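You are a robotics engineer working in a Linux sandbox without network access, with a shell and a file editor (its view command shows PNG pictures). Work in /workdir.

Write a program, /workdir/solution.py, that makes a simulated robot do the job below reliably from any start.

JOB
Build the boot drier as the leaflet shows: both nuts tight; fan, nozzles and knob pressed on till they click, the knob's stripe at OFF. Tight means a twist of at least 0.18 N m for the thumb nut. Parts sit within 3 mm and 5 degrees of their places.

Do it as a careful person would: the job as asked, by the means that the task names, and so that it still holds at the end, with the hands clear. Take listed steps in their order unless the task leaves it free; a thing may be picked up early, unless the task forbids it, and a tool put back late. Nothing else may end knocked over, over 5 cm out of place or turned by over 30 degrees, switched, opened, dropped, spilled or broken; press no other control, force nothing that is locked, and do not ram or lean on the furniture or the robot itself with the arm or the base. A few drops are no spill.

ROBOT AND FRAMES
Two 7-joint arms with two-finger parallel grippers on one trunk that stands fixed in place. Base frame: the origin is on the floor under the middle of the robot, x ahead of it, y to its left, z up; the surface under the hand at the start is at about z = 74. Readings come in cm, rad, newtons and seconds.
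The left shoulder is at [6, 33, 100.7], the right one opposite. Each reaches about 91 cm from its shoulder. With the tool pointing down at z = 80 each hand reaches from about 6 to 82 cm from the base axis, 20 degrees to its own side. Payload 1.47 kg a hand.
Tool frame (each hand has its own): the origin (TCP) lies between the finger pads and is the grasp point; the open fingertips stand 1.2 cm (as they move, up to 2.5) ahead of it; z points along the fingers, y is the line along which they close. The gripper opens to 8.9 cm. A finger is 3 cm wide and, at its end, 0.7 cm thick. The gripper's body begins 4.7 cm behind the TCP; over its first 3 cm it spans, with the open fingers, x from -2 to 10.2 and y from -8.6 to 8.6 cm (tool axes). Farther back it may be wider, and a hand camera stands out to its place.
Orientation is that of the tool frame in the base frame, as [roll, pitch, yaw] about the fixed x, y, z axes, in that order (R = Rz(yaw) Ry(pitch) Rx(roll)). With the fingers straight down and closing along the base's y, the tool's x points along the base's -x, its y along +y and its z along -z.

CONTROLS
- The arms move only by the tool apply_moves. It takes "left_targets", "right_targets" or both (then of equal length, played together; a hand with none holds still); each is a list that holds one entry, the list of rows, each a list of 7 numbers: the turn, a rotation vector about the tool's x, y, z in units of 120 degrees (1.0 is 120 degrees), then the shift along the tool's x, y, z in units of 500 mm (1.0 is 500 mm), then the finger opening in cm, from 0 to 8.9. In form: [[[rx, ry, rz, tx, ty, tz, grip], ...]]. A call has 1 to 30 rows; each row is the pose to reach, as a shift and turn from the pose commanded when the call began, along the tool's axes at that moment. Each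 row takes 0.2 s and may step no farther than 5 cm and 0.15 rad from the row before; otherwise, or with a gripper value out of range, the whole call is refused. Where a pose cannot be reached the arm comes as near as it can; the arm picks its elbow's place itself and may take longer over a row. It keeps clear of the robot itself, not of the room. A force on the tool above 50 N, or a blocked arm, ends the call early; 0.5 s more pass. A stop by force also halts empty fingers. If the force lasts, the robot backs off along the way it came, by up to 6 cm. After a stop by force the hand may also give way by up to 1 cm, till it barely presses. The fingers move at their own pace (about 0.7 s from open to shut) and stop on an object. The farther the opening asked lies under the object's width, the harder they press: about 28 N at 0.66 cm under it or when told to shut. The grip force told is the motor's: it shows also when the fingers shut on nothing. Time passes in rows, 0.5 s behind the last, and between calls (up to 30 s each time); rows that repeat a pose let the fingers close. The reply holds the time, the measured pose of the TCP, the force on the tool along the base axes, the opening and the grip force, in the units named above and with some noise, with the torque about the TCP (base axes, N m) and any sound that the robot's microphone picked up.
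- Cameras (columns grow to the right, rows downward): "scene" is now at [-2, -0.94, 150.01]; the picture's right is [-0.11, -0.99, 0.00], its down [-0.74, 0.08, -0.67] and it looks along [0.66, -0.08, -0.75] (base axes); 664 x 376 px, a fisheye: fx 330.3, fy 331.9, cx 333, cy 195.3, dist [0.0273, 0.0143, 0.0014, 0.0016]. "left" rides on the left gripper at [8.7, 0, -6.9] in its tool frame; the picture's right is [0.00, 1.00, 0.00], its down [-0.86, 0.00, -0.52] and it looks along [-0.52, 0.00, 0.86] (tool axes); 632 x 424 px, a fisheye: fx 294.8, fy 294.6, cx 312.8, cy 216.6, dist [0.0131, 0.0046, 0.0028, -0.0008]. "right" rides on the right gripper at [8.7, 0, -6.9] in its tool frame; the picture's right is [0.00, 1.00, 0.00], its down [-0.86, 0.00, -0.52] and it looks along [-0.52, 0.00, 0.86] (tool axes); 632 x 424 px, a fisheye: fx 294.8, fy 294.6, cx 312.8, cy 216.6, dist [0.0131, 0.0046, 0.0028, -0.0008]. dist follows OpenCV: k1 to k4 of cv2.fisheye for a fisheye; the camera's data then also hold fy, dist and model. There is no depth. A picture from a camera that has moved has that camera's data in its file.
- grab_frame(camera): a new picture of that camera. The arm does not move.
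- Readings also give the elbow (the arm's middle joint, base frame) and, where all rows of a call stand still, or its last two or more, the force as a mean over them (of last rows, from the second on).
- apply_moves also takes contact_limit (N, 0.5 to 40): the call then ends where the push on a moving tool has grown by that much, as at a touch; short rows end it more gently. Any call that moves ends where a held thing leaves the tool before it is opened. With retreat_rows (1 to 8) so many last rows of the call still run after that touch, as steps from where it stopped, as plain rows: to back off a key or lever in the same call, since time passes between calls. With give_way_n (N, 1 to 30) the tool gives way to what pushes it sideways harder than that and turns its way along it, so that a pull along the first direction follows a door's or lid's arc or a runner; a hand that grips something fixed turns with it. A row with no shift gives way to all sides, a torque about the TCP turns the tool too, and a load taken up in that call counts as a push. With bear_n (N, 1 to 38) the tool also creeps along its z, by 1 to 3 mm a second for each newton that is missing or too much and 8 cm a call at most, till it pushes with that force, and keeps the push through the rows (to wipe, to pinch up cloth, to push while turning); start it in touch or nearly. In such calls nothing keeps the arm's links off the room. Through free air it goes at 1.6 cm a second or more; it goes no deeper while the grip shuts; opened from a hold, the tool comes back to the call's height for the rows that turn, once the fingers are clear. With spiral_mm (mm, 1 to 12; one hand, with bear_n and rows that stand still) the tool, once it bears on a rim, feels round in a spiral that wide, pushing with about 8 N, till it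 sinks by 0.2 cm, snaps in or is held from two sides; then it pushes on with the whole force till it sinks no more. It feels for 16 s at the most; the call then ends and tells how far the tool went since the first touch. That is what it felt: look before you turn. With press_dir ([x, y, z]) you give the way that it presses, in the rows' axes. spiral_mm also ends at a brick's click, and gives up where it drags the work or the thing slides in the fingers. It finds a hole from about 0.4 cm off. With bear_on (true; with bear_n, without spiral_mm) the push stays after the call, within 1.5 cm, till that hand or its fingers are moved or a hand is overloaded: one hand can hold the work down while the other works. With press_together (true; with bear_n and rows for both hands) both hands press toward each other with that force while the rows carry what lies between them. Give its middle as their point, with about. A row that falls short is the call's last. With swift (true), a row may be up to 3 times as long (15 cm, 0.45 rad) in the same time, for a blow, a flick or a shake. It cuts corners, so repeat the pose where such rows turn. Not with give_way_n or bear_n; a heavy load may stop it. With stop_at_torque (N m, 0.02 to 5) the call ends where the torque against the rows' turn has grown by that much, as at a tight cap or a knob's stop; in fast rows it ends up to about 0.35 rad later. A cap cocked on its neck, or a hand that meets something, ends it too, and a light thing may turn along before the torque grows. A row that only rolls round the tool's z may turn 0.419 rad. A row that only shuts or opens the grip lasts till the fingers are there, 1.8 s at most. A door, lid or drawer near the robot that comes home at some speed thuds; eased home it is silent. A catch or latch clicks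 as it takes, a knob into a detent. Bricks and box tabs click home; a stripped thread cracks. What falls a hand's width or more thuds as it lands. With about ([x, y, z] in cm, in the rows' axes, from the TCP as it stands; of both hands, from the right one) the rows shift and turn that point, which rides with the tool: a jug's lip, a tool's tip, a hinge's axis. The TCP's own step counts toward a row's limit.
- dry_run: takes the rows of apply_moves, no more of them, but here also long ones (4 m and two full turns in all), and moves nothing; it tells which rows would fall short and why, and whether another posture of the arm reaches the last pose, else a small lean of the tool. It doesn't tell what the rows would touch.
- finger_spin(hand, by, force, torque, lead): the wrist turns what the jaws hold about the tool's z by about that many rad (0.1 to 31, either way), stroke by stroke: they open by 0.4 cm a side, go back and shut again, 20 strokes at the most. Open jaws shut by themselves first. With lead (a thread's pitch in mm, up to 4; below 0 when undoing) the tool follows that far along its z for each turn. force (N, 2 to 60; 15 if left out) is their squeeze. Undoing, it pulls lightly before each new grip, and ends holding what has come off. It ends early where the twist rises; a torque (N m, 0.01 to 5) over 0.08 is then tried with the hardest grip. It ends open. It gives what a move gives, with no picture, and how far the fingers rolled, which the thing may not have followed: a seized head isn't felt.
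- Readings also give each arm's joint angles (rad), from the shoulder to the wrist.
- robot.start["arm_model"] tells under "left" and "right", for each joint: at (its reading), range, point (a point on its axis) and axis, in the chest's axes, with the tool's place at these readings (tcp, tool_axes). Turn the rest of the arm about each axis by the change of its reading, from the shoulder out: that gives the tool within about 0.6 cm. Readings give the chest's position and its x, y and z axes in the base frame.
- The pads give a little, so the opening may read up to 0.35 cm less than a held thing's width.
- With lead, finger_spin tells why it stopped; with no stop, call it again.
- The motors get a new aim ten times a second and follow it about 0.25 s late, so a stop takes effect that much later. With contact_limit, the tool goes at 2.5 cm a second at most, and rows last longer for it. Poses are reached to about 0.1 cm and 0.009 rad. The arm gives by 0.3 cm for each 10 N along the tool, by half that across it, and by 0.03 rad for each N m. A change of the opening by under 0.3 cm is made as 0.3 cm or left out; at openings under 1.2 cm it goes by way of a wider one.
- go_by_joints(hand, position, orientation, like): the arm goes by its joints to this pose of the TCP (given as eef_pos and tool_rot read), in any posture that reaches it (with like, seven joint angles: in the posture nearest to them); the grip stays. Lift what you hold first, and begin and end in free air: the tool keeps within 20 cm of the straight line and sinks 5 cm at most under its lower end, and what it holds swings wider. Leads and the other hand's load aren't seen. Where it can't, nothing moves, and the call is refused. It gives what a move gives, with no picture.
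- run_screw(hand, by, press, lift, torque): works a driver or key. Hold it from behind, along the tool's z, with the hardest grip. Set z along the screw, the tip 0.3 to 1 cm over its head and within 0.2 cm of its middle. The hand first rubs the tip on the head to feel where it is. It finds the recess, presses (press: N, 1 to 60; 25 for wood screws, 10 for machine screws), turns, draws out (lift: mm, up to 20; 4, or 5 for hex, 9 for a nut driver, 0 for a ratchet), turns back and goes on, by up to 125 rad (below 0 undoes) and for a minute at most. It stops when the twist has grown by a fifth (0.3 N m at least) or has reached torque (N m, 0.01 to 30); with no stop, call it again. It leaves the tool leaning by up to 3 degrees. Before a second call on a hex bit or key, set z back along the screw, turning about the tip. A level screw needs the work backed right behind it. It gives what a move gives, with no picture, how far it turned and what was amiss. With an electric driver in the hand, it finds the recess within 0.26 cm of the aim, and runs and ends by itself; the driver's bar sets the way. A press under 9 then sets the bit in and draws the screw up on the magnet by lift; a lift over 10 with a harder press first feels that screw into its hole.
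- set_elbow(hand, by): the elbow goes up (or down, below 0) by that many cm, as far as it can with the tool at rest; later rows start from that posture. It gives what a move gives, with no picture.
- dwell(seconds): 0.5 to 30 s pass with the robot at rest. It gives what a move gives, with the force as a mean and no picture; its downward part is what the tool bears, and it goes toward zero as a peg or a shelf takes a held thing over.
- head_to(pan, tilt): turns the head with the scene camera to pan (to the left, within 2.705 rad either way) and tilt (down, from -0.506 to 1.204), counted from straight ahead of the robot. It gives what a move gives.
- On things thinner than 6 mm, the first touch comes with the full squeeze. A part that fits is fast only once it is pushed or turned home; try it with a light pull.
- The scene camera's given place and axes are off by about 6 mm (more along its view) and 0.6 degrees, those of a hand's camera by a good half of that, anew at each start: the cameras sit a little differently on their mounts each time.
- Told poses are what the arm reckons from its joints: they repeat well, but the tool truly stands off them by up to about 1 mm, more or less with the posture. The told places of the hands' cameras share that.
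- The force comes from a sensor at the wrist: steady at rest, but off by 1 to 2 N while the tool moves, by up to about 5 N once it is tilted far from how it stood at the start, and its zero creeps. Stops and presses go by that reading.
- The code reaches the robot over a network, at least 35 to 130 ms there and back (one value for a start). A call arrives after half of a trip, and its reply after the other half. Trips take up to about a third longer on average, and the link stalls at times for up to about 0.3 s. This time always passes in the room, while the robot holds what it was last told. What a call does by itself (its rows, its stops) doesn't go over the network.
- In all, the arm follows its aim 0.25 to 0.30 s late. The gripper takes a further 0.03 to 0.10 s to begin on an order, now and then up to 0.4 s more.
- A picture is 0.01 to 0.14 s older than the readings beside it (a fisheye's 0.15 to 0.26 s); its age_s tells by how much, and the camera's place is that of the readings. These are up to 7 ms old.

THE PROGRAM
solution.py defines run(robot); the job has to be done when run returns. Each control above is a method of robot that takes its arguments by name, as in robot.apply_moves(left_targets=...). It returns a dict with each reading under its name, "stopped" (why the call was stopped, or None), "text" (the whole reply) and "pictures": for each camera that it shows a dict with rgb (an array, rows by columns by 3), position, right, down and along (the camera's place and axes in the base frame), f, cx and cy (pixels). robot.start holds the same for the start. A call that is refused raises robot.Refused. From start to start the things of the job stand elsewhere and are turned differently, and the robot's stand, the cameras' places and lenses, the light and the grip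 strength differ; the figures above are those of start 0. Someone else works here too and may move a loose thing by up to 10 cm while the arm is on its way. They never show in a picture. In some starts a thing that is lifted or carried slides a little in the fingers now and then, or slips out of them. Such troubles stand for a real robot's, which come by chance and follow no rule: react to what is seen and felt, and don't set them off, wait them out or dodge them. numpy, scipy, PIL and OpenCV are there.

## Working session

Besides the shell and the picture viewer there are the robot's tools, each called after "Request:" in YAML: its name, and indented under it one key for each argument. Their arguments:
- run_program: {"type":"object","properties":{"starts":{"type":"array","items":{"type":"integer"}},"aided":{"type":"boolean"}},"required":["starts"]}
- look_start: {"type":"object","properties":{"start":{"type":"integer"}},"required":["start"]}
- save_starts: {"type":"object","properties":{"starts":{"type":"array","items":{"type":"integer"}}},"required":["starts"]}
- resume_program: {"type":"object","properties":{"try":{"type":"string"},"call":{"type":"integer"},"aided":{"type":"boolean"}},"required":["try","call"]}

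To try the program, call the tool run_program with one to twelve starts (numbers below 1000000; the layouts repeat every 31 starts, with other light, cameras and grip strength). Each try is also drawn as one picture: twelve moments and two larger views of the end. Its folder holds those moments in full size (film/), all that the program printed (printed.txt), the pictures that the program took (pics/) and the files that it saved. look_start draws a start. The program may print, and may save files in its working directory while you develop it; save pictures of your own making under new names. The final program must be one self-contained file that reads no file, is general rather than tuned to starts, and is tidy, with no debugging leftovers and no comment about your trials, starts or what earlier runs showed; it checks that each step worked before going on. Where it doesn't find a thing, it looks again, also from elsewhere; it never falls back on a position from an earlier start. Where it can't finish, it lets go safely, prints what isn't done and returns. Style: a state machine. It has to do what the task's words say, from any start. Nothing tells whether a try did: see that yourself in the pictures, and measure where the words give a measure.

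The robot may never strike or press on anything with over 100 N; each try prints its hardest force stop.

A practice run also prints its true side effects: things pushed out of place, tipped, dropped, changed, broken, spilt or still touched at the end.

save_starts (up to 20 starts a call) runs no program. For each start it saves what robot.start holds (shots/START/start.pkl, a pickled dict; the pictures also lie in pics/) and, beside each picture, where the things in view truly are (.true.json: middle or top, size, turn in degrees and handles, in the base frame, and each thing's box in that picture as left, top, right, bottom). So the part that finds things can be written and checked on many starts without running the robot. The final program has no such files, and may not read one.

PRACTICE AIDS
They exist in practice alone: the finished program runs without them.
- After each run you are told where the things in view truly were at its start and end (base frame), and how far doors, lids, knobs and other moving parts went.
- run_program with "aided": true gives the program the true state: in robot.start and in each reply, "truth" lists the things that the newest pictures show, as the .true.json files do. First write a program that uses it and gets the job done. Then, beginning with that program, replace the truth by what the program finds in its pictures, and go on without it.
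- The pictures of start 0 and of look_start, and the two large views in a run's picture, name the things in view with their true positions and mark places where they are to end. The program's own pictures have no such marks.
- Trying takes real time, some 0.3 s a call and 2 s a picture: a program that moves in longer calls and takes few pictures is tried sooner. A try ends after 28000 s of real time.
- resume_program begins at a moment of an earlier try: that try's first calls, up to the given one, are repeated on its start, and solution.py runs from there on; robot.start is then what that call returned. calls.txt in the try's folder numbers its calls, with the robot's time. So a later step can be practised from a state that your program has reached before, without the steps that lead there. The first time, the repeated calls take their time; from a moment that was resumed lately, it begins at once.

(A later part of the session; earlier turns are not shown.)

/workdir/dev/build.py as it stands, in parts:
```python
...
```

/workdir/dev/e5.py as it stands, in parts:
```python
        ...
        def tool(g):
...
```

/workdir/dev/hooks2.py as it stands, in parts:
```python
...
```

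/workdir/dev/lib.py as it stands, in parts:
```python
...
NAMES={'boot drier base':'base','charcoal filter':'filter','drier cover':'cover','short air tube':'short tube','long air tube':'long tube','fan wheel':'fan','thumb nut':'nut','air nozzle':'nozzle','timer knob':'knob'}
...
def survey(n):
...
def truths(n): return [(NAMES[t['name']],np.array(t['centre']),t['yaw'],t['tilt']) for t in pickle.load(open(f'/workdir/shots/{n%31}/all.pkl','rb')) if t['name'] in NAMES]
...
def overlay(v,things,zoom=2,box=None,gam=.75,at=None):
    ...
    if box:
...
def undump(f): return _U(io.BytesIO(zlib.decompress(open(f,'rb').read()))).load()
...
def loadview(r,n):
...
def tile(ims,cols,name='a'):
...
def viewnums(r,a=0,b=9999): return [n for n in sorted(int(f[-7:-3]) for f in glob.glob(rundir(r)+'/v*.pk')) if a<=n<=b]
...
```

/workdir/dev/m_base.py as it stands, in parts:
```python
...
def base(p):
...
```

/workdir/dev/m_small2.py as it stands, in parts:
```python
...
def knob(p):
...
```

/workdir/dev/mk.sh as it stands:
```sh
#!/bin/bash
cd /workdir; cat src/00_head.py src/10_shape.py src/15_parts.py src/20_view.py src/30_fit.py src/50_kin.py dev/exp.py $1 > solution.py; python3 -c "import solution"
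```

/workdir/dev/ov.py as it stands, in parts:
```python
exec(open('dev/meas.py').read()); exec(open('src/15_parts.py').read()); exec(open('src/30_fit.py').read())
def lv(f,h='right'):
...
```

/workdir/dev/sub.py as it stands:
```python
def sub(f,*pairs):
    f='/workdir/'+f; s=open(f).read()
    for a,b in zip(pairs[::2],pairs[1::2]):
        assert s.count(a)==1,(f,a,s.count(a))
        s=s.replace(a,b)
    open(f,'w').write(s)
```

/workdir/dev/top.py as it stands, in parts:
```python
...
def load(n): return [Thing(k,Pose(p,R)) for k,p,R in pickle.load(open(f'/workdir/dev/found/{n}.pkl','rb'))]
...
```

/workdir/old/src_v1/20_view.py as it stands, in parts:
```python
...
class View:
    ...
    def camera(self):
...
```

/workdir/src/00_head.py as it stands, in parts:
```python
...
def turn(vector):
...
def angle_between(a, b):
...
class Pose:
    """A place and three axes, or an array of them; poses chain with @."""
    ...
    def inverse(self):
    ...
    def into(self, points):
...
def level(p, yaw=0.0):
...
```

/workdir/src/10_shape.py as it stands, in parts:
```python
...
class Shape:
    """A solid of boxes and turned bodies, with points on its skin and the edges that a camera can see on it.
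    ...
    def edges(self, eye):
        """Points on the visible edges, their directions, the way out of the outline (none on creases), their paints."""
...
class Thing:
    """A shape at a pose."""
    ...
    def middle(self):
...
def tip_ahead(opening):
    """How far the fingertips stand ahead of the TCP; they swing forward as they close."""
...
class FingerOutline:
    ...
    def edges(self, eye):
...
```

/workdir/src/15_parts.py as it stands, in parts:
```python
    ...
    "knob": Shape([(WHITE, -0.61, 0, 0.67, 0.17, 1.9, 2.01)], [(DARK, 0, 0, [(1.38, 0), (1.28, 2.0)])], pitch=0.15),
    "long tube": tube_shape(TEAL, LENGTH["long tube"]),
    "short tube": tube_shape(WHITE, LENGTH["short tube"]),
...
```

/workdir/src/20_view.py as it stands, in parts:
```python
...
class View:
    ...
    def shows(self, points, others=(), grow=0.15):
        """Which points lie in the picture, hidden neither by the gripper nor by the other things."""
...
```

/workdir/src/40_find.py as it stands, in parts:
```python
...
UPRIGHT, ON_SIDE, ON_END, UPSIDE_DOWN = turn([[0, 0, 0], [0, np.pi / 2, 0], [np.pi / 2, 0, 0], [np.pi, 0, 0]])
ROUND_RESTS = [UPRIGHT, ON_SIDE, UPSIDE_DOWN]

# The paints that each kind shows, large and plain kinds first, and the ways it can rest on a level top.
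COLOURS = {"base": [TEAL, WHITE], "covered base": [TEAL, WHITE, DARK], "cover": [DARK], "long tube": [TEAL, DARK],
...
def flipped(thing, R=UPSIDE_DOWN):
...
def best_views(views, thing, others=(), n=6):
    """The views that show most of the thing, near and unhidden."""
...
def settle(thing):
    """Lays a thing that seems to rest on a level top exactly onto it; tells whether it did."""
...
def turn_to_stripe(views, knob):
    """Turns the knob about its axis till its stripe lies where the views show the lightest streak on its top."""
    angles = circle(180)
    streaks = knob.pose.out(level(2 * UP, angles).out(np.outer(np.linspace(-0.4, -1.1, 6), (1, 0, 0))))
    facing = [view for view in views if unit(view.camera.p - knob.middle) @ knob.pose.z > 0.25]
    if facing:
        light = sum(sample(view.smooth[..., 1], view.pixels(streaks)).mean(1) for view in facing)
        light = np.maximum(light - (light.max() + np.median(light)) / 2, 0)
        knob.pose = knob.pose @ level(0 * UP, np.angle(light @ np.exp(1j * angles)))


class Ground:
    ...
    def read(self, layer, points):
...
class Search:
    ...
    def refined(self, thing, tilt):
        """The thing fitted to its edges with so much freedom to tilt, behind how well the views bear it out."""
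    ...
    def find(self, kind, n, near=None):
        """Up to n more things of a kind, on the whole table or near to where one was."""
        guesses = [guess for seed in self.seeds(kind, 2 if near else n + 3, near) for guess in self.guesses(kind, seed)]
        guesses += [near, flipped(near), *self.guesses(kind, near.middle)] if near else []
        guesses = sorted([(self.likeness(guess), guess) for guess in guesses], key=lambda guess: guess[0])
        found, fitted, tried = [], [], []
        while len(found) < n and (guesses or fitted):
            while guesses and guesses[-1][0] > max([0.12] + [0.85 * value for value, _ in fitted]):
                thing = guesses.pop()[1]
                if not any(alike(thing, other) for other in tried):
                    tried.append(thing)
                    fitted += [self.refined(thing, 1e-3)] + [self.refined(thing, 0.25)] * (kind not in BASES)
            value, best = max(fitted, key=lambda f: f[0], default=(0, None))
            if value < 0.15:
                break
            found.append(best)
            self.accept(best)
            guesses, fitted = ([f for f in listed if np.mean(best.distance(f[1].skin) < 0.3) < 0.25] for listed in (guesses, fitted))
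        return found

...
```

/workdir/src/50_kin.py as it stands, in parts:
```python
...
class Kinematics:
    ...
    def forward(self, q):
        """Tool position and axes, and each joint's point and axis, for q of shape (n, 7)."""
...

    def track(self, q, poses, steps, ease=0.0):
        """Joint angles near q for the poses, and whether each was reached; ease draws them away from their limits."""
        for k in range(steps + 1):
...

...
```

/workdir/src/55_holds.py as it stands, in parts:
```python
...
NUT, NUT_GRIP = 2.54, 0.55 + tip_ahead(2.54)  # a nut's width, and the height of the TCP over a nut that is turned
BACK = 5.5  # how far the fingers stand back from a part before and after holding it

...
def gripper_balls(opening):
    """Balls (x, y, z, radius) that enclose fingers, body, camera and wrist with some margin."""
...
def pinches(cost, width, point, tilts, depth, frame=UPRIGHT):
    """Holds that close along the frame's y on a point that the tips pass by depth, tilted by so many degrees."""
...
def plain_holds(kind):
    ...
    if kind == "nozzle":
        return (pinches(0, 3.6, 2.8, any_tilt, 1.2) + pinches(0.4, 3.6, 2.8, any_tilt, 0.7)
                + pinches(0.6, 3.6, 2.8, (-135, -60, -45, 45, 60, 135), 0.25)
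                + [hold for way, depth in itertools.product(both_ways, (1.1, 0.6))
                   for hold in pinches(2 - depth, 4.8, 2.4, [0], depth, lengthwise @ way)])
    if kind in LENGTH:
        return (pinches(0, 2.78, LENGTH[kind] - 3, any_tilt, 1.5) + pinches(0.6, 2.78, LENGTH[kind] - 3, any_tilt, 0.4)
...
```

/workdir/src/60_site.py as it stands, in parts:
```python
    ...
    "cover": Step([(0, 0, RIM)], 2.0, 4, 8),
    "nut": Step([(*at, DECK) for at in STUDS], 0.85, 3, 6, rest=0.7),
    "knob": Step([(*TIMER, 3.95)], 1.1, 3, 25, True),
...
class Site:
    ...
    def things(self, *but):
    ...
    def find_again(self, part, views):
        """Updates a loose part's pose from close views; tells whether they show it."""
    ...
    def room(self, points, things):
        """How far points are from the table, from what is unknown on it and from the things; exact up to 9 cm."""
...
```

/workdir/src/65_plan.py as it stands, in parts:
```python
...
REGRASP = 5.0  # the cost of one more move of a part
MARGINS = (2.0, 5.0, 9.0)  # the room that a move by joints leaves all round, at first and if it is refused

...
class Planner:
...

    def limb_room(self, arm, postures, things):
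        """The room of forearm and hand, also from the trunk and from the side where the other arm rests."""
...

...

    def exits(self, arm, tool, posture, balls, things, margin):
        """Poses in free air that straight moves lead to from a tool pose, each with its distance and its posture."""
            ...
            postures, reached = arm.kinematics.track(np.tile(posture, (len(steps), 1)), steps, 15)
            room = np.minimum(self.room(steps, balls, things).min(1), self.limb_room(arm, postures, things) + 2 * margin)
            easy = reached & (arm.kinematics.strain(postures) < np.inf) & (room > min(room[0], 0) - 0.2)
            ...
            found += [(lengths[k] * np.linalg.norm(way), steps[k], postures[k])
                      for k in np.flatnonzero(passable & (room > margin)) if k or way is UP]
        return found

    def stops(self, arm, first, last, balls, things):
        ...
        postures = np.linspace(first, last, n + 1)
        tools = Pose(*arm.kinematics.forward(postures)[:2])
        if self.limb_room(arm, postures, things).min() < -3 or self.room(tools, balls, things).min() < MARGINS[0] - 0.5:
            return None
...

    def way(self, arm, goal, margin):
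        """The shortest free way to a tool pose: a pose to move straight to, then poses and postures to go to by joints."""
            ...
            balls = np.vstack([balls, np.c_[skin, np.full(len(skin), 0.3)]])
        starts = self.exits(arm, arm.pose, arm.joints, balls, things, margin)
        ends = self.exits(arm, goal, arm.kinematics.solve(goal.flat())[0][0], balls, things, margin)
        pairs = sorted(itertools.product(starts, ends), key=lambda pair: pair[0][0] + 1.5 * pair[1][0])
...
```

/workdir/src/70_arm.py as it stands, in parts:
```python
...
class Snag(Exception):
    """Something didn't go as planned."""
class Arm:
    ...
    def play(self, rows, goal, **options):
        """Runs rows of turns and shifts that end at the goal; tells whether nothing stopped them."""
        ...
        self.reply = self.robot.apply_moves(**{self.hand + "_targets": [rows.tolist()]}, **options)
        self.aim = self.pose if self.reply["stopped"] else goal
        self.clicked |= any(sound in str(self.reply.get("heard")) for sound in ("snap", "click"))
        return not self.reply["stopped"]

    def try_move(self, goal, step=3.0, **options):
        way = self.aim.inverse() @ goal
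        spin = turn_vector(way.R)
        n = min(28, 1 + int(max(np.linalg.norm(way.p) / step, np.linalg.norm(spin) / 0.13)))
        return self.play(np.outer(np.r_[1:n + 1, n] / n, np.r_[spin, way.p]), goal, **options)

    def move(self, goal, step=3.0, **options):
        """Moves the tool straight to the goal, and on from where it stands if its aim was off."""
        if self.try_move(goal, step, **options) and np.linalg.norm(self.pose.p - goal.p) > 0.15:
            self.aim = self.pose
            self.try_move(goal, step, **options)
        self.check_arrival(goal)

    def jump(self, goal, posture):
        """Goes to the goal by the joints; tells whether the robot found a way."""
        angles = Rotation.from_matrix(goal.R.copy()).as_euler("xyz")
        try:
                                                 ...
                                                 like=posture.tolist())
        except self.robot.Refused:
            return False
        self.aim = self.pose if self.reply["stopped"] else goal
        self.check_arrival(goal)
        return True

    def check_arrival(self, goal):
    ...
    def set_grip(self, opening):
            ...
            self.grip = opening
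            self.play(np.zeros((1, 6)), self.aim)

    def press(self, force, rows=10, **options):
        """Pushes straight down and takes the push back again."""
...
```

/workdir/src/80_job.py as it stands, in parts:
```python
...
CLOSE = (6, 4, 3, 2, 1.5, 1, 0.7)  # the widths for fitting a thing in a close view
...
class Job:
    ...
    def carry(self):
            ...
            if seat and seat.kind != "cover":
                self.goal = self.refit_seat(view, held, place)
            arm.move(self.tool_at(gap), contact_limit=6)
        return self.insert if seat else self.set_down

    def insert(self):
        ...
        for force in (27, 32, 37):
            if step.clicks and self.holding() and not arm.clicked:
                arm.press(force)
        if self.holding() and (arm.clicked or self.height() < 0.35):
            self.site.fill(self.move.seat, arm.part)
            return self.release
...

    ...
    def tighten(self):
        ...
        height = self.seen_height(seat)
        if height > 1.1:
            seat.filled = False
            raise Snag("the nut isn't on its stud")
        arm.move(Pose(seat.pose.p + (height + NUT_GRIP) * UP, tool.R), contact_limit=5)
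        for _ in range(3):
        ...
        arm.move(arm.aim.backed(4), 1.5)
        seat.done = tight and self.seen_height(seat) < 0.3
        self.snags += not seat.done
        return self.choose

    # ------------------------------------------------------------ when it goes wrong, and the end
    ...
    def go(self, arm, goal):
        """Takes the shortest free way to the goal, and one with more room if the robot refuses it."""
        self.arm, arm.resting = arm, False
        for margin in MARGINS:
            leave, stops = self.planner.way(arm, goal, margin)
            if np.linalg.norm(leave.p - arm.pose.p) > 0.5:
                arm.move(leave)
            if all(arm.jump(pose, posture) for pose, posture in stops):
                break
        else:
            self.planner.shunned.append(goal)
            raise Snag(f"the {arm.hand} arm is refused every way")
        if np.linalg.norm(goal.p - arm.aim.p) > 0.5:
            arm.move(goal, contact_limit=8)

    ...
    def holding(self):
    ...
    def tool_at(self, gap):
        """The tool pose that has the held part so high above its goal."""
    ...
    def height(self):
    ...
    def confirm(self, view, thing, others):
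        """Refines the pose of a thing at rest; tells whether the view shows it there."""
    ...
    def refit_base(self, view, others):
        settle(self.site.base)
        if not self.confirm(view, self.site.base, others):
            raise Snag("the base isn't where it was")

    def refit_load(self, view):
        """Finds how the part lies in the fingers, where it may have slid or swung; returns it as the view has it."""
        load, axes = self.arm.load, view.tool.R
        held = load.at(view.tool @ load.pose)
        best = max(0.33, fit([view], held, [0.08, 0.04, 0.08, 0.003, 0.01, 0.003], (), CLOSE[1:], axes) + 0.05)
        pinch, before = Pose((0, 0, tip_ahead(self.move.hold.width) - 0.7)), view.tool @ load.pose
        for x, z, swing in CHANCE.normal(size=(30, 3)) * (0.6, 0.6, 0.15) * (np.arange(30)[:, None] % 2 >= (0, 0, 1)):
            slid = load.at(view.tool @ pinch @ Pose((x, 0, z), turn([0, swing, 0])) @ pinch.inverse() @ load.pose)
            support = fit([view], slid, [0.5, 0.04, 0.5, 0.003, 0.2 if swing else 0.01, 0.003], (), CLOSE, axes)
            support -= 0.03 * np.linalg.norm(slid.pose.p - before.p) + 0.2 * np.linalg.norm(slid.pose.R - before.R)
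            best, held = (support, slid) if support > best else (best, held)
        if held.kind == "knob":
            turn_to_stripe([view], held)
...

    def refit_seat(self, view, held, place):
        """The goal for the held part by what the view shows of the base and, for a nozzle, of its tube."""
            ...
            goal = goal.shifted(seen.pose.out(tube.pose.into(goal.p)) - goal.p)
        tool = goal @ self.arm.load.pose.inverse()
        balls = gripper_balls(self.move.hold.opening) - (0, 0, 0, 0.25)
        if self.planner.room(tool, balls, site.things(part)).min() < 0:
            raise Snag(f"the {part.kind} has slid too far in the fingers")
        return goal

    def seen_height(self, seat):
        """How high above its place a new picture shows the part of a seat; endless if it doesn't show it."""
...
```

View /workdir/pics/a.png

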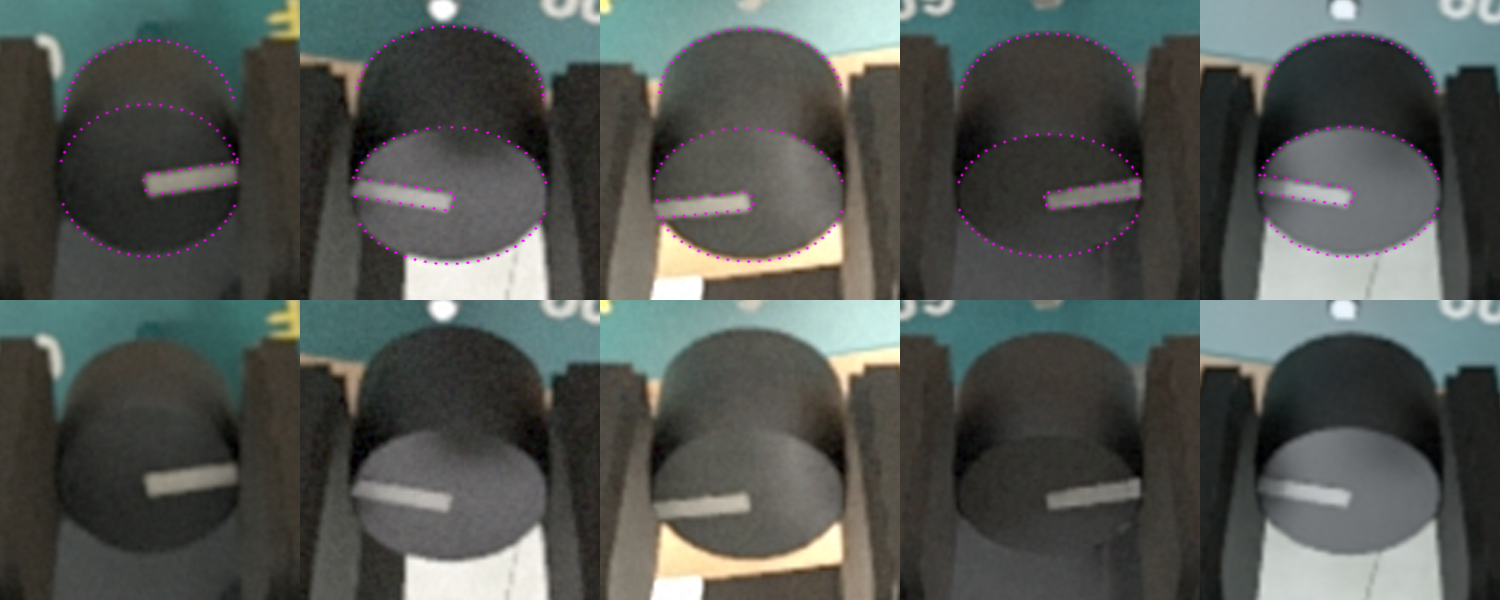

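```bash
cd /workdir && cat > /tmp/e.py <<'EOF'
exec(open('dev/sub.py').read())
sub('src/15_parts.py','''    "long tube": tube_shape''','''    "stripe": Shape([(WHITE, -0.63, 0, 0.67, 0.16, 1.97, 2.01)], pitch=0.06),
    "long tube": tube_shape''')
sub('src/40_find.py',
'''    """Turns the knob about its axis till its stripe lies where the views show the lightest streak on its top."""''',
'''    """Turns the knob about its axis to the lightest streak on its top, then till its stripe runs along that streak."""''',
'''        knob.pose = knob.pose @ level(0 * UP, np.angle(light @ np.exp(1j * angles)))
''','''        stripe = Thing("stripe", knob.pose @ level(0 * UP, np.angle(light @ np.exp(1j * angles))))
        fit(facing, stripe, [0.1, 0.1, 0.003, 0.003, 0.003, 0.1], (), (2, 1.5, 1.5, 1, 1, 0.7), knob.pose.R)
        knob.pose = knob.pose @ level(0 * UP, (knob.pose.inverse() @ stripe.pose).yaw)
''',
'''            if value < 0.15:
                break
''','''            if value < 0.15:
                break
            if near and best.shape.radius < 3.5:
                fitted += [self.refined(flipped(best, R), 0.25) for R in TUMBLES]
                best = max(fitted, key=lambda f: f[0])[1]
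''',
'''ROUND_RESTS = [UPRIGHT, ON_SIDE, UPSIDE_DOWN]
''','''ROUND_RESTS = [UPRIGHT, ON_SIDE, UPSIDE_DOWN]
TUMBLES = Rotation.from_euler("yz", [(np.arccos(0.95 - k / 10), 2.4 * k) for k in range(20)]).as_matrix()
''')
sub('src/50_kin.py','''    def track(self''','''    def pose(self, q):
        return Pose(*self.forward(q)[:2])

    def track(self''')
sub('src/60_site.py','0.85, 3, 6, rest','0.85, 6, 6, rest')
sub('src/65_plan.py',
'MARGINS = (2.0, 5.0, 9.0)  # the room that a move by joints leaves all round, at first and if it is refused','MARGIN = 2.0  # the room that a move by joints leaves all round',
'tools = Pose(*arm.kinematics.forward(postures)[:2])','tools = arm.kinematics.pose(postures)',
'MARGINS[0] - 0.5','MARGIN - 0.5','def exits(self, arm, tool, posture, balls, things, margin)','def exits(self, arm, tool, posture, balls, things)',
'+ 2 * margin','+ 2 * MARGIN','(room > margin)','(room > MARGIN)','def way(self, arm, goal, margin)','def way(self, arm, goal)',
'arm.joints, balls, things, margin)','arm.joints, balls, things)','[0][0], balls, things, margin)','[0][0], balls, things)')
sub('src/70_arm.py',
'''        """Moves the tool straight to the goal, and on from where it stands if its aim was off."""
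        if self.try_move(goal, step, **options) and np.linalg.norm(self.pose.p - goal.p) > 0.15:
            self.aim = self.pose
            self.try_move(goal, step, **options)
''','''        """Moves the tool straight to the goal."""
        self.try_move(goal, step, **options)
''',
'''    def jump(self, goal, posture):
        """Goes to the goal by the joints; tells whether the robot found a way."""
''','''    def jump(self, goal, posture, splits=3):
        """Goes to the goal by the joints; a way that the robot refuses is gone in halves, the shortest ones straight."""
''',
'''        except self.robot.Refused:
            return False
        self.aim = self.pose if self.reply["stopped"] else goal
        self.check_arrival(goal)
        return True
''','''            self.aim = self.pose if self.reply["stopped"] else goal
        except self.robot.Refused:
            halfway = (self.joints + posture) / 2
            if splits:
                self.jump(self.kinematics.pose(halfway[None])[0], halfway, splits - 1)
                self.jump(goal, posture, splits - 1)
            else:
                self.try_move(goal)
        self.check_arrival(goal)
''',
'''            self.play(np.zeros((1, 6)), self.aim)
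''','''            self.play(np.zeros((1, 6)), self.aim)
            self.aim = self.pose if opening else self.aim
''')
sub('src/80_job.py',
'''        """Takes the shortest free way to the goal, and one with more room if the robot refuses it."""
        self.arm, arm.resting = arm, False
        for margin in MARGINS:
            leave, stops = self.planner.way(arm, goal, margin)
            if np.linalg.norm(leave.p - arm.pose.p) > 0.5:
                arm.move(leave)
            if all(arm.jump(pose, posture) for pose, posture in stops):
                break
        else:
            self.planner.shunned.append(goal)
            raise Snag(f"the {arm.hand} arm is refused every way")
''','''        """Takes the shortest free way to the goal."""
        self.arm, arm.resting = arm, False
        leave, stops = self.planner.way(arm, goal)
        if np.linalg.norm(leave.p - arm.pose.p) > 0.5:
            arm.move(leave)
        for pose, posture in stops:
            arm.jump(pose, posture)
''',
'''                self.goal = self.refit_seat(view, held, place)
''','''                self.goal = self.refit_seat(view, held, place)
            if angle_between(held.pose.z, self.goal.z) > 0.45 or not self.planner.fits(self.tool_at(0), self.move):
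                raise Snag(f"the {arm.part.kind} has slid too far in the fingers")
''',
'''        tool = goal @ self.arm.load.pose.inverse()
        balls = gripper_balls(self.move.hold.opening) - (0, 0, 0, 0.25)
        if self.planner.room(tool, balls, site.things(part)).min() < 0:
            raise Snag(f"the {part.kind} has slid too far in the fingers")
''','',
'''            if step.clicks and self.holding() and not arm.clicked:
                arm.press(force)
        if self.holding() and (arm.clicked or self.height() < 0.35):
''','''            if step.clicks and self.holding() and not arm.clicked and self.height() < 0.6:
                arm.press(force)
        if self.holding() and (arm.clicked if step.clicks else self.height() < 0.35):
''',
'''        settle(self.site.base)
        if not self.confirm(view, self.site.base, others):
''','''        base = self.site.base
        settle(base)
        in_sight = view.shows(base.pose.out(base.shape.edges(base.pose.into(view.camera.p))[0]), others).sum() > 60
        if in_sight and not self.confirm(view, base, others):
''',
'''        held = load.at(view.tool @ load.pose)
        best = max(0.33, fit([view], held, [0.08, 0.04, 0.08, 0.003, 0.01, 0.003], (), CLOSE[1:], axes) + 0.05)
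        pinch, before = Pose((0, 0, tip_ahead(self.move.hold.width) - 0.7)), view.tool @ load.pose
        for x, z, swing in CHANCE.normal(size=(30, 3)) * (0.6, 0.6, 0.15) * (np.arange(30)[:, None] % 2 >= (0, 0, 1)):
            slid = load.at(view.tool @ pinch @ Pose((x, 0, z), turn([0, swing, 0])) @ pinch.inverse() @ load.pose)
            support = fit([view], slid, [0.5, 0.04, 0.5, 0.003, 0.2 if swing else 0.01, 0.003], (), CLOSE, axes)
            support -= 0.03 * np.linalg.norm(slid.pose.p - before.p) + 0.2 * np.linalg.norm(slid.pose.R - before.R)
            best, held = (support, slid) if support > best else (best, held)
''','''        held, pinch = load.at(view.tool @ load.pose), Pose((0, 0, tip_ahead(self.move.hold.width) - 0.7))
        best = max(0.33, fit([view], held, [0.08, 0.04, 0.08, 0.003, 0.01, 0.003], (), CLOSE[1:], axes) + 0.05)
        doubt = 0.2 * (load.kind == "nozzle" and not self.tries)  # seen end on, a nozzle looks the same if it has swung
        for lying in [load] + [flipped(load)] * (load.kind == "nut"):
            before = view.tool @ lying.pose
            for x, z, swing in CHANCE.normal(size=(30, 3)) * np.tile([(0.6, 0.6, 0), (0.6, 0.6, 0.2)], (15, 1)):
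                slid = load.at(view.tool @ pinch @ Pose((x, 0, z), turn([0, swing, 0])) @ pinch.inverse() @ lying.pose)
                support = fit([view], slid, [0.5, 0.04, 0.5, 0.003, 0.2 if swing else 0.01, 0.003], (), CLOSE, axes)
                support -= 0.03 * np.linalg.norm(slid.pose.p - before.p) + 0.2 * np.linalg.norm(slid.pose.R - before.R)
                support -= doubt if swing else 0
                best, held = (support, slid) if support > best else (best, held)
''',
'''        if height > 1.1:
            seat.filled = False
            raise Snag("the nut isn't on its stud")
''','''        if not -0.25 < height < 1.1:
            seat.filled = False
            raise Snag("the nut doesn't stand on its stud")
''',
'''        seat.done = tight and self.seen_height(seat) < 0.3
        self.snags += not seat.done
        return self.choose
''','''        left = self.seen_height(seat)
        seat.done, seat.filled = tight and left < 0.3, left < max(0.3, height - 0.15)
        if not seat.done:
            raise Snag("the nut isn't tight")
        return self.choose
''')
sub('src/65_plan.py','''    def limb_room(self''','''    def fits(self, tool, move):
        """Whether the fingers can let go of the move's part at that tool pose."""
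        return self.room(tool, gripper_balls(move.hold.opening), self.site.things(move.part)).min() > -0.25

    def limb_room(self''')
EOF
python3 /tmp/e.py && cat > dev/reg.py <<'EOF'
"""regression of inspect (find_again) and refit_load on logged runs: reg.py inspect|load glob [kinds]"""
exec(open('/workdir/dev/lib.py').read())
def err(t,truth):
    T=[x for x in truth or [] if NAMES.get(x['name'])==t.kind]
    if not T: return 0,0,''
    x=min(T,key=lambda x:np.linalg.norm(np.array(x['centre'])-t.middle)); mine=np.degrees(angle_between(t.pose.z,UP)); tilt=x['tilt']
    if t.kind=='filter': mine=min(mine,180-mine); tilt=min(tilt,180-tilt)
    dy=(np.degrees(t.pose.yaw)-x['yaw']+180)%360-180 if t.kind=='knob' and tilt<20 else 0
    e=np.linalg.norm(t.middle-x['centre'])
    return e,max(abs(mine-tilt),2*abs(dy)),f'{t.kind} {t.middle} err {e:.2f} tilt {mine:.0f}/{tilt} dyaw {dy:.1f}'
mode=sys.argv[1]; kinds=sys.argv[3].split(',') if len(sys.argv)>3 else None; n=0; t0=time.time()
for r in sorted(glob.glob('/workdir/runs/'+sys.argv[2])):
    S=sorted(glob.glob(r+'/s[01]*.pk')); calls=sorted({int(os.path.basename(f)[1:5]) for f in S})
    for f in S:
        c=int(os.path.basename(f)[1:5]); nxt=min([x for x in calls if x>c]+[9999]); ns=viewnums(r,c+1,nxt)
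        if mode=='inspect' and f.endswith('inspect.pk') and len(ns)==2:
            j=undump(f)
            if kinds and j.part.kind not in kinds: continue
            V=[loadview(r,k) for k in ns]; ok=j.site.find_again(j.part,V); e,a,s=err(j.part,V[1].d['truth']); n+=1
            if e>.3 or a>4 or not ok: print(r[14:],c,ok,s)
        if mode=='load' and f.endswith('carry.pk') and ns:
            j=undump(f)
            if kinds and j.arm.part.kind not in kinds: continue
            for k in ns:
                v=loadview(r,k); e,a,s=err(j.refit_load(v),v.d['truth']); n+=1
                if e>.3 or a>3: print(r[14:],k,s)
print(n,'cases',round(time.time()-t0),'s')
EOF
(python3 dev/reg.py inspect '016_*' nut,knob,nozzle > /tmp/r1 2>&1 &  python3 dev/reg.py load '016_*' nut,knob,nozzle > /tmp/r2 2>&1; wait); cat /tmp/r1 /tmp/r2
```

```text
50 cases 94 s
016_start1 309 nut [53.    6.23 85.03] err 0.36 tilt 15/158 dyaw 0.0
016_start12 196 knob [41.58 -0.78 82.52] err 0.03 tilt 0/0 dyaw 1.7
016_start17 417 nozzle [64.29 -2.56 99.5 ] err 0.67 tilt 0/0 dyaw 0.0
016_start17 419 nozzle [63.85 -2.61 98.12] err 0.63 tilt 7/7 dyaw 0.0
016_start9 405 nozzle [51.78  6.65 94.88] err 0.43 tilt 0/0 dyaw 0.0
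016_start9 407 nozzle [51.71  6.57 93.12] err 0.44 tilt 6/7 dyaw 0.0
72 cases 54 s
```

```bash
cd /workdir && grep -h "build_in.*nozzle.*SEAT" runs/016_*/log.txt | sed 's/.*nozzle//; s/from.*hold p/ /' | sort | uniq -c; cat > /tmp/a.py <<'EOF'
exec(open('dev/lib.py').read())
ims=[]
for n in (309,311):
    v=loadview('016_start1',n); l=v.d['load']; h=l.at(v.tool@l.pose); axes=v.tool.R; res=[]
    for f in (0,1):
        for k in range(60):
            s=flipped(flipped(h) if f else h,np.eye(3)); x,z,sw=CHANCE.normal(size=3)*(.4,.4,.3)
            R=turn(axes[:,1]*sw)@s.pose.R; s.pose=Pose(s.middle+axes@(x,0,z)-R@s.shape.middle,R)
            res.append((fit([v],s,[.5,.04,.5,.003,.2,.003],(),CLOSE,axes),f,s))
    res.sort(key=lambda r:-r[0])
    print([(round(a,2),f,round(np.degrees(angle_between(s.pose.z,UP)))) for a,f,s in res[:14]])
    ims+=[overlay(v,[[r for r in res if r[1]==f][0][2]],zoom=4,box=(400,400)) for f in (0,1)]
tile(ims,4)
EOF
python3 /tmp/a.py
```

```text
      1  left tool tilt 0/0   [-0.    0.    4.02]
      2  left tool tilt 0/90   [1.22 0.   2.8 ]
      1  left tool tilt 15/90   [-1.72  0.    2.8 ]
      1  left tool tilt 25/45   [1.54 0.   4.34]
      1  left tool tilt 30/60   [1.88 0.   3.89]
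      4  right tool tilt 0/0   [-0.    0.    4.02]
      2  right tool tilt 0/90   [1.72 0.   2.8 ]
      1  right tool tilt 15/15   [0.32 0.   3.98]
      3  right tool tilt 15/75   [1.67 0.   3.25]
      3  right tool tilt 30/60   [1.88 0.   3.89]
[(0.68, 1, 159), (0.68, 1, 159), (0.68, 1, 159), (0.68, 1, 159), (0.68, 1, 159), (0.68, 1, 160), (0.67, 1, 160), (0.67, 1, 159), (0.67, 1, 159), (0.67, 1, 160), (0.67, 1, 160), (0.67, 1, 159), (0.67, 1, 160), (0.67, 1, 160)]
[(0.65, 1, 174), (0.65, 1, 174), (0.65, 1, 174), (0.65, 1, 174), (0.65, 1, 174), (0.65, 1, 174), (0.65, 1, 174), (0.65, 1, 174), (0.65, 1, 174), (0.65, 1, 174), (0.65, 1, 174), (0.65, 1, 174), (0.65, 1, 174), (0.65, 1, 174)]
```

View /workdir/pics/a.png

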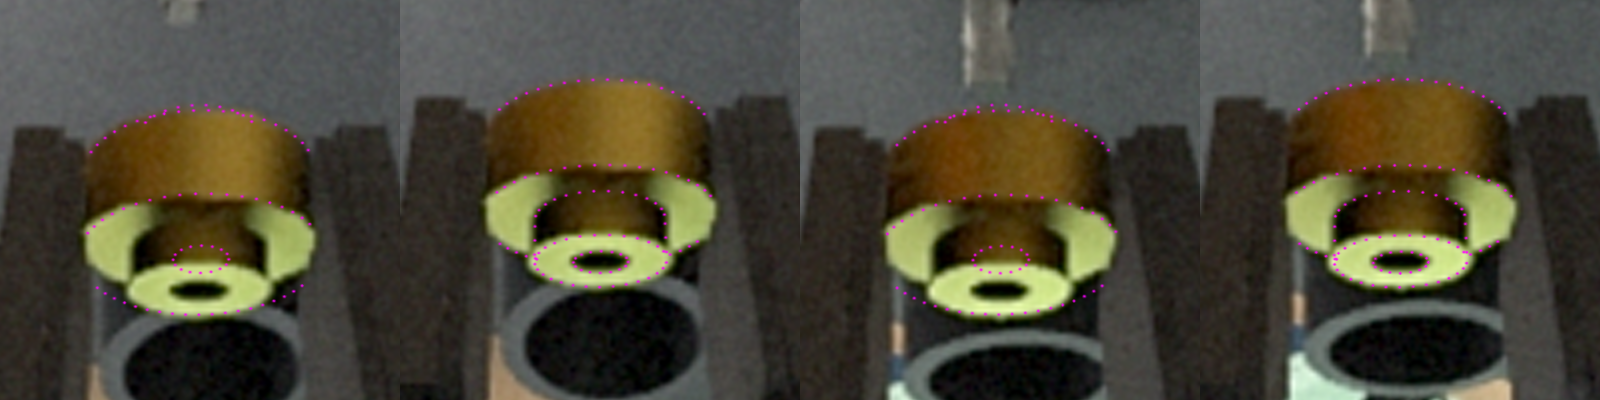

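```bash
cd /workdir && cat > /tmp/e.py <<'EOF'
exec(open('dev/sub.py').read())
sub('src/80_job.py',
'''        best = max(0.33, fit([view], held, [0.08, 0.04, 0.08, 0.003, 0.01, 0.003], (), CLOSE[1:], axes) + 0.05)
        doubt = 0.2 * (load.kind == "nozzle" and not self.tries)  # seen end on, a nozzle looks the same if it has swung
''','''        doubt = 0.27 if load.kind == "nozzle" and not self.tries else 0.05  # a nozzle's outline fits in many ways
        best = max(0.33, fit([view], held, [0.08, 0.04, 0.08, 0.003, 0.01, 0.003], (), CLOSE[1:], axes) + doubt)
''',
'''0.2 * np.linalg.norm(slid.pose.R - before.R)
                support -= doubt if swing else 0
''','''0.12 * np.linalg.norm(slid.pose.R - before.R)
''')
sub('src/55_holds.py',
'''        return (pinches(0, 3.6, 2.8, any_tilt, 1.2) + pinches(0.4, 3.6, 2.8, any_tilt, 0.7)
                + pinches(0.6, 3.6, 2.8, (-135, -60, -45, 45, 60, 135), 0.25)
                + [hold for way, depth in itertools.product(both_ways, (1.1, 0.6))
                   for hold in pinches(2 - depth, 4.8, 2.4, [0], depth, lengthwise @ way)])
''','''        ways = [(0, any_tilt, 1.2), (0.4, any_tilt, 0.7), (0.6, (-135, -60, -45, 45, 60, 135), 0.25)]
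        sides = [pinches(cost + 1.2 * (tilt in END_ON), 3.6, 2.8, [tilt], depth) for cost, tilts, depth in ways for tilt in tilts]
        ends = [pinches(2 - depth, 4.8, 2.4, [0], depth, lengthwise @ way) for way in both_ways for depth in (1.1, 0.6)]
        return sum(sides + ends, [])
''',
'''BACK = 5.5 ''','''END_ON = (45, 60)  # the tilts of a hold in which the camera sees little but the end of what is held
BACK = 5.5 ''')
EOF
python3 /tmp/e.py && python3 dev/reg.py load '016_*'; cat dev/plan.py dev/allplan.sh
```

```text
016_start12 196 knob [41.58 -0.78 82.52] err 0.03 tilt 0/0 dyaw 1.7
016_start12 273 short tube [47.51  1.12 88.45] err 0.34 tilt 0/0 dyaw 0.0
163 cases 157 s
"""ideal execution of the state machine on the found layouts"""
exec(open('/workdir/dev/lib.py').read())
START=pickle.load(open('/workdir/shots/0/start.pkl','rb'))
class Fake:
    start=START
    class Refused(Exception): pass
class IdealArm(Arm):
    def __init__(s,robot,hand):
        s._p=Pose(START[hand+'_eef_pos'],Rotation.from_euler('xyz',START[hand+'_tool_rot']).as_matrix()); s._q=np.array(START[hand+'_joint angles']); s._w=WIDE
        super().__init__(robot,hand); s.camera=1; s.reply={**START,'stopped':None}
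    pose=property(lambda s:s._p); joints=property(lambda s:s._q); opening=property(lambda s:s._w)
    def try_move(s,goal,step=3,**o):
        q,ok=s.kinematics.track(s._q[None],goal.flat(),20); s._q=q[0]; s._p=s.aim=goal
        if not ok[0]: LOG.append('!short')
        return True
    def jump(s,goal,q): s._p=s.aim=goal; s._q=q; HIGH.append(goal.p[2]); return True
    def set_grip(s,w): s.grip=w; s._w=w or JOB.move.hold.width
    def press(s,f): return True
    def clicked(s): return True
    def spin(s,*a): s.reply['stopped']=None; return True
    def look(s): return None
Arm=IdealArm
class Ideal(Job):
    def survey(s):
        site=s.site; s.surveys+=1
        if s.surveys==1:
            T=[Thing(k,Pose(p,R)) for k,p,R in pickle.load(open(f'/workdir/dev/found/{N}.pkl','rb'))]
            site.base.pose=T[0].pose; site.boards=[t for t in T if t.kind in BOARDS]; site.loose=[t for t in T[1:] if t.kind not in BOARDS]
            site.ground.__dict__.update(pickle.load(open(f'/workdir/dev/found/g{N}.pkl','rb')))
            TR=truths(N)
            for t in list(site.loose):
                _,c,y,tilt=min((x for x in TR if x[0]==t.kind),key=lambda x:np.linalg.norm(x[1]-t.middle)); mine=np.degrees(angle_between(t.pose.z,UP))
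                if t.kind in('nut','knob') and tilt<3: t.pose=level(c,np.radians(y))@Pose(-t.shape.middle); settle(t)
                elif t.kind!='filter' and abs(180-mine-tilt)<abs(mine-tilt)-20: t.pose=flipped(t).pose; t.pose=t.pose.shifted(c-t.middle)
        else: s.snags+=8
        s.stale=s.slid=False; kind=site.next_seats()[0].kind
        s.in_the_way=[p for p in site.loose if p.kind!=kind and site.gap(p,site.drier())<1.5]
        return s.choose
    def confirm(s,*a): return True
    def refit_load(s,v): return None
    def refit_seat(s,v,h,place): return s.site.base.pose@place
    def seen_height(s,seat,*a): return 0.
    def set_down(s): s.arm.try_move(s.tool_at(0)); return s.release
    def pick(s):
        m=s.move; a,b=[np.degrees(angle_between((p@m.hold.tool).z,-UP)) for p in(m.start,m.goal)]
        LOG.append(f"{m.part.kind[:3]}{m.arm.hand[0].upper()}{a:.0f}/{b:.0f}"+('' if m.seat else f">[{np.degrees(angle_between(m.goal.z,UP)):.0f} {m.goal.p[0]:.0f},{m.goal.p[1]:.0f}]")+f"c{COST[0]:.0f}"+('*' if m.hold.opening-m.hold.width<1 else '')+(f" by {np.linalg.norm(m.goal.p-m.start.p):.1f}" if m.part.kind in BASES else ''))
        return super().pick()
    def release(s):
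        p=s.arm.part; r=super().release()
        if not s.move.seat and p.kind not in BASES:
            z=p.skin[:,2].min(); p.pose=p.pose.shifted(((TABLE if z<74.8 else 74.9)-z)*UP)
        return r
    def tighten(s):
        r=super().tighten(); LOG.append(f'T{s.arm.hand[0].upper()}{s.arm.joints[3]:.1f}'); return r
_bi=Planner.build_in
def bi(s,parts,seats):
    m=_bi(s,parts,seats)
    if m is None and os.environ.get('DBG')=='2':
        H=holds_of(parts[0].kind); n=len(H)
        for p in parts+seats:
            st=Stand(s,parts[0] if p in seats else p,p,H); ks=np.argsort(st.cost)[:5]
            _print('  ',type(p).__name__,p.middle,p.pose.z,'overhung',s.site.overhung(p,[p]),[(HANDS[k//n][0],int(k%n),round(float(H[k%n].width),1),round(np.degrees(angle_between(H[k%n].tool.z,-UP))),round(float(st.cost[k]),1)) for k in ks if st.cost[k]<99])
            if st.cost.min()==np.inf:
                tools=(st.poses[None]@joined([h.tool for h in H])[:,None]).flat(); B=np.repeat([gripper_balls(h.opening) for h in H],len(st.poses),0); r=s.room(tools,B,s.site.things(p)); rr=np.where(tools.z[:,2]<.1,r.min(1),-9)
                for k in np.argsort(-rr)[:3]:
                    b=B[k,r[k].argmin()]; c=tools[k].out(b[:3]); _print('      best room %.2f'%rr[k],'z',tools[k].z,'x',tools[k].R[:,0],'w',H[k//len(st.poses)].width,'ball',b,min((round(float(t.distance(c)),2),t.kind) for t in s.site.things(p)),'ground',s.site.ground.read(s.site.ground.height,c))
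        _print('   spots',[(t.middle.round(0).tolist(),round(float(a),1)) for t,a in s.site.spots(parts[0],2)]); s.site.loose=[]; JOB.snags=99
    return m
Planner.build_in=bi
COST=[0]; _fm=Planner.first_move
def fm(s,*a):
    r=_fm(s,*a); COST[0]=r[0]; return r
Planner.first_move=fm
Site.find_again=lambda s,p,v:True
_J=Job
def make(robot):
    global JOB; JOB=Ideal(robot); return JOB
for N in [int(a) for a in sys.argv[1:]] or SURVEYS:
    LOG=[];HIGH=[]; t0=time.time(); Job=make
    _print=print; print=lambda *a:LOG.append('«'+' '.join(map(str,a)).replace('The boot drier is built.','OK')+'»')
    run(Fake); print=_print
    print(N,f'L{N%31} {time.time()-t0:.0f}s',' '.join(LOG),flush=True)
(DBG=1 python3 dev/plan.py 31 32 33 34 35 36 37 38 39 40 41 42 43 44 > /tmp/a.txt 2>&1 & DBG=1 python3 dev/plan.py 45 46 47 49 50 51 53 55 56 57 58 59 60 > /tmp/b.txt 2>&1; wait); cat /tmp/a.txt /tmp/b.txt | sed -E 's/ [a-z]{3}[LR](0\/0|15\/15)c[0-4]//g' | cut -c1-400
```

```bash
cd /workdir && python3 dev/build.py dev "COUNT['recover']>4 or COUNT['pick']>30 or COUNT['tighten']>5 or time.time()-T0>4200" && cat > /tmp/a.py <<'EOF'
exec(open('dev/lib.py').read())
V,cal=survey(39)
T=[Thing(k,Pose(p,R)) for k,p,R in pickle.load(open('/workdir/dev/found/39.pkl','rb'))]
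t=min(T,key=lambda t:np.linalg.norm(t.middle-(52.75,-12.3,76)))
print([(x.kind,x.middle.round(1).tolist(),x.pose.z.round(2).tolist()) for x in T]); print([x for x in truths(39) if x[0]=='nozzle'])
tile([overlay(v,[t],zoom=4,box=(500,500)) for v in best_views(V,t,[],3)],3)
EOF
python3 /tmp/a.py
```

```text
1875 lines
[('base', [52.2, 2.1, 77.8], [0.0, -0.0, 1.0]), ('cover', [60.3, 31.1, 77.2], [0.0, -0.0, 1.0]), ('tube board', [52.4, -25.9, 75.3], [-0.0, 0.0, 1.0]), ('cover board', [52.8, 31.1, 74.9], [-0.0, 0.0, 1.0]), ('long tube', [64.0, -25.4, 82.5], [0.0, -0.0, 1.0]), ('long tube', [64.1, -18.5, 82.5], [-0.0, 0.0, 1.0]), ('fan', [38.7, 23.3, 76.6], [0.0, -0.0, 1.0]), ('filter', [47.8, 35.1, 77.1], [0.0, 0.0, 1.0]), ('filter', [32.4, 40.5, 74.7], [-0.92, 0.4, 0.0]), ('nozzle', [50.9, -27.4, 76.7], [-1.0, 0.07, 0.0]), ('nozzle', [40.5, -15.1, 76.7], [0.92, 0.4, 0.0]), ('nozzle', [41.2, -24.9, 77.3], [-0.0, -0.0, 1.0]), ('nozzle', [52.7, -12.3, 76.1], [-0.63, 0.76, -0.19]), ('short tube', [57.1, -18.4, 80.0], [0.0, 0.0, 1.0]), ('short tube', [56.4, -41.1, 79.1], [-0.0, 0.0, 1.0]), ('nut', [62.9, -39.3, 74.8], [-0.0, -0.0, 1.0]), ('nut', [50.0, -40.4, 74.8], [0.0, -0.0, 1.0]), ('knob', [43.2, -38.7, 75.5], [0.05, 0.52, -0.85])]
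[('nozzle', array([ 40.5, -15.2,  76.7]), -114.0, 90), ('nozzle', array([ 41. , -25. ,  77.3]), -90.0, 0), ('nozzle', array([ 50.8, -27.5,  76.7]), -27.0, 90), ('nozzle', array([ 52.7, -12.4,  76.1]), 60.0, 102)]
```

View /workdir/pics/a.png

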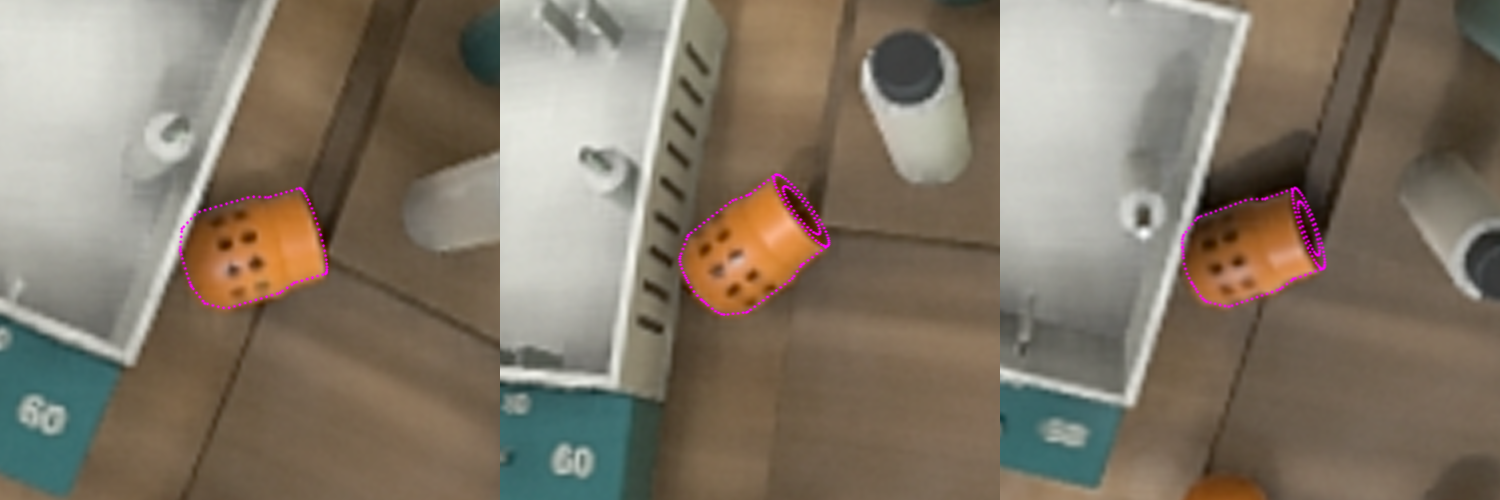

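```bash
cd /workdir && cat > /tmp/e.py <<'EOF'
exec(open('dev/sub.py').read())
sub('src/55_holds.py',
'''        ways = [(0, any_tilt, 1.2), (0.4, any_tilt, 0.7), (0.6, (-135, -60, -45, 45, 60, 135), 0.25)]
        sides = [pinches(cost + 1.2 * (tilt in END_ON), 3.6, 2.8, [tilt], depth) for cost, tilts, depth in ways for tilt in tilts]
''','''        ways = [(0, 2.8, any_tilt, 1.2), (0.4, 2.8, any_tilt, 0.7), (0.6, 2.8, (-135, -60, -45, 45, 60, 135), 0.25),
                (2.5, 1.9, (-105, -90, -75, 75, 90, 105), 0.4)]
        sides = [pinches(cost + 1.2 * (tilt in END_ON), 3.6, height, [tilt], depth)
                 for cost, height, tilts, depth in ways for tilt in tilts]
''')
sub('dev/plan.py','''    def press(s,f): return True
    def clicked(s): return True
''','''    def press(s,*a,**k): s.clicked=True
''','''    def refit_load(s,v): return None
''','''    def refit_load(s,v): return s.arm.load.at(s.arm.pose@s.arm.load.pose)
    def refit_base(s,*a): pass
''')
EOF
python3 /tmp/e.py; DBG=1 python3 dev/plan.py 39 | cut -c1-600; python3 dev/build.py dev "COUNT['recover']>4 or COUNT['pick']>30 or COUNT['tighten']>5 or time.time()-T0>4200"; (for i in $(seq 80); do free -m | awk 'NR==2{printf "%s/%s ",$3,$7}'; uptime | awk '{print $(NF-2)}'; sleep 60; done > /tmp/mem.txt 2>&1 &)
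```

```text
39 L8 45s nozR4/15>[90 60,-55]c12* fanR0/0c1 filL0/0c3 filL45/45>[90 38,51]c25 filL45/45c7 covL0/0c0 nutR15/15c4 TL1.9 nutR15/15c5 TR1.9 knoR24/15c7 lonR0/0c0 lonR15/15c1 shoR0/0c1 shoR0/0c1 nozR0/0c2 nozR0/90c5 nozL0/90c6 nozR15/75c11 «OK»
1877 lines
```

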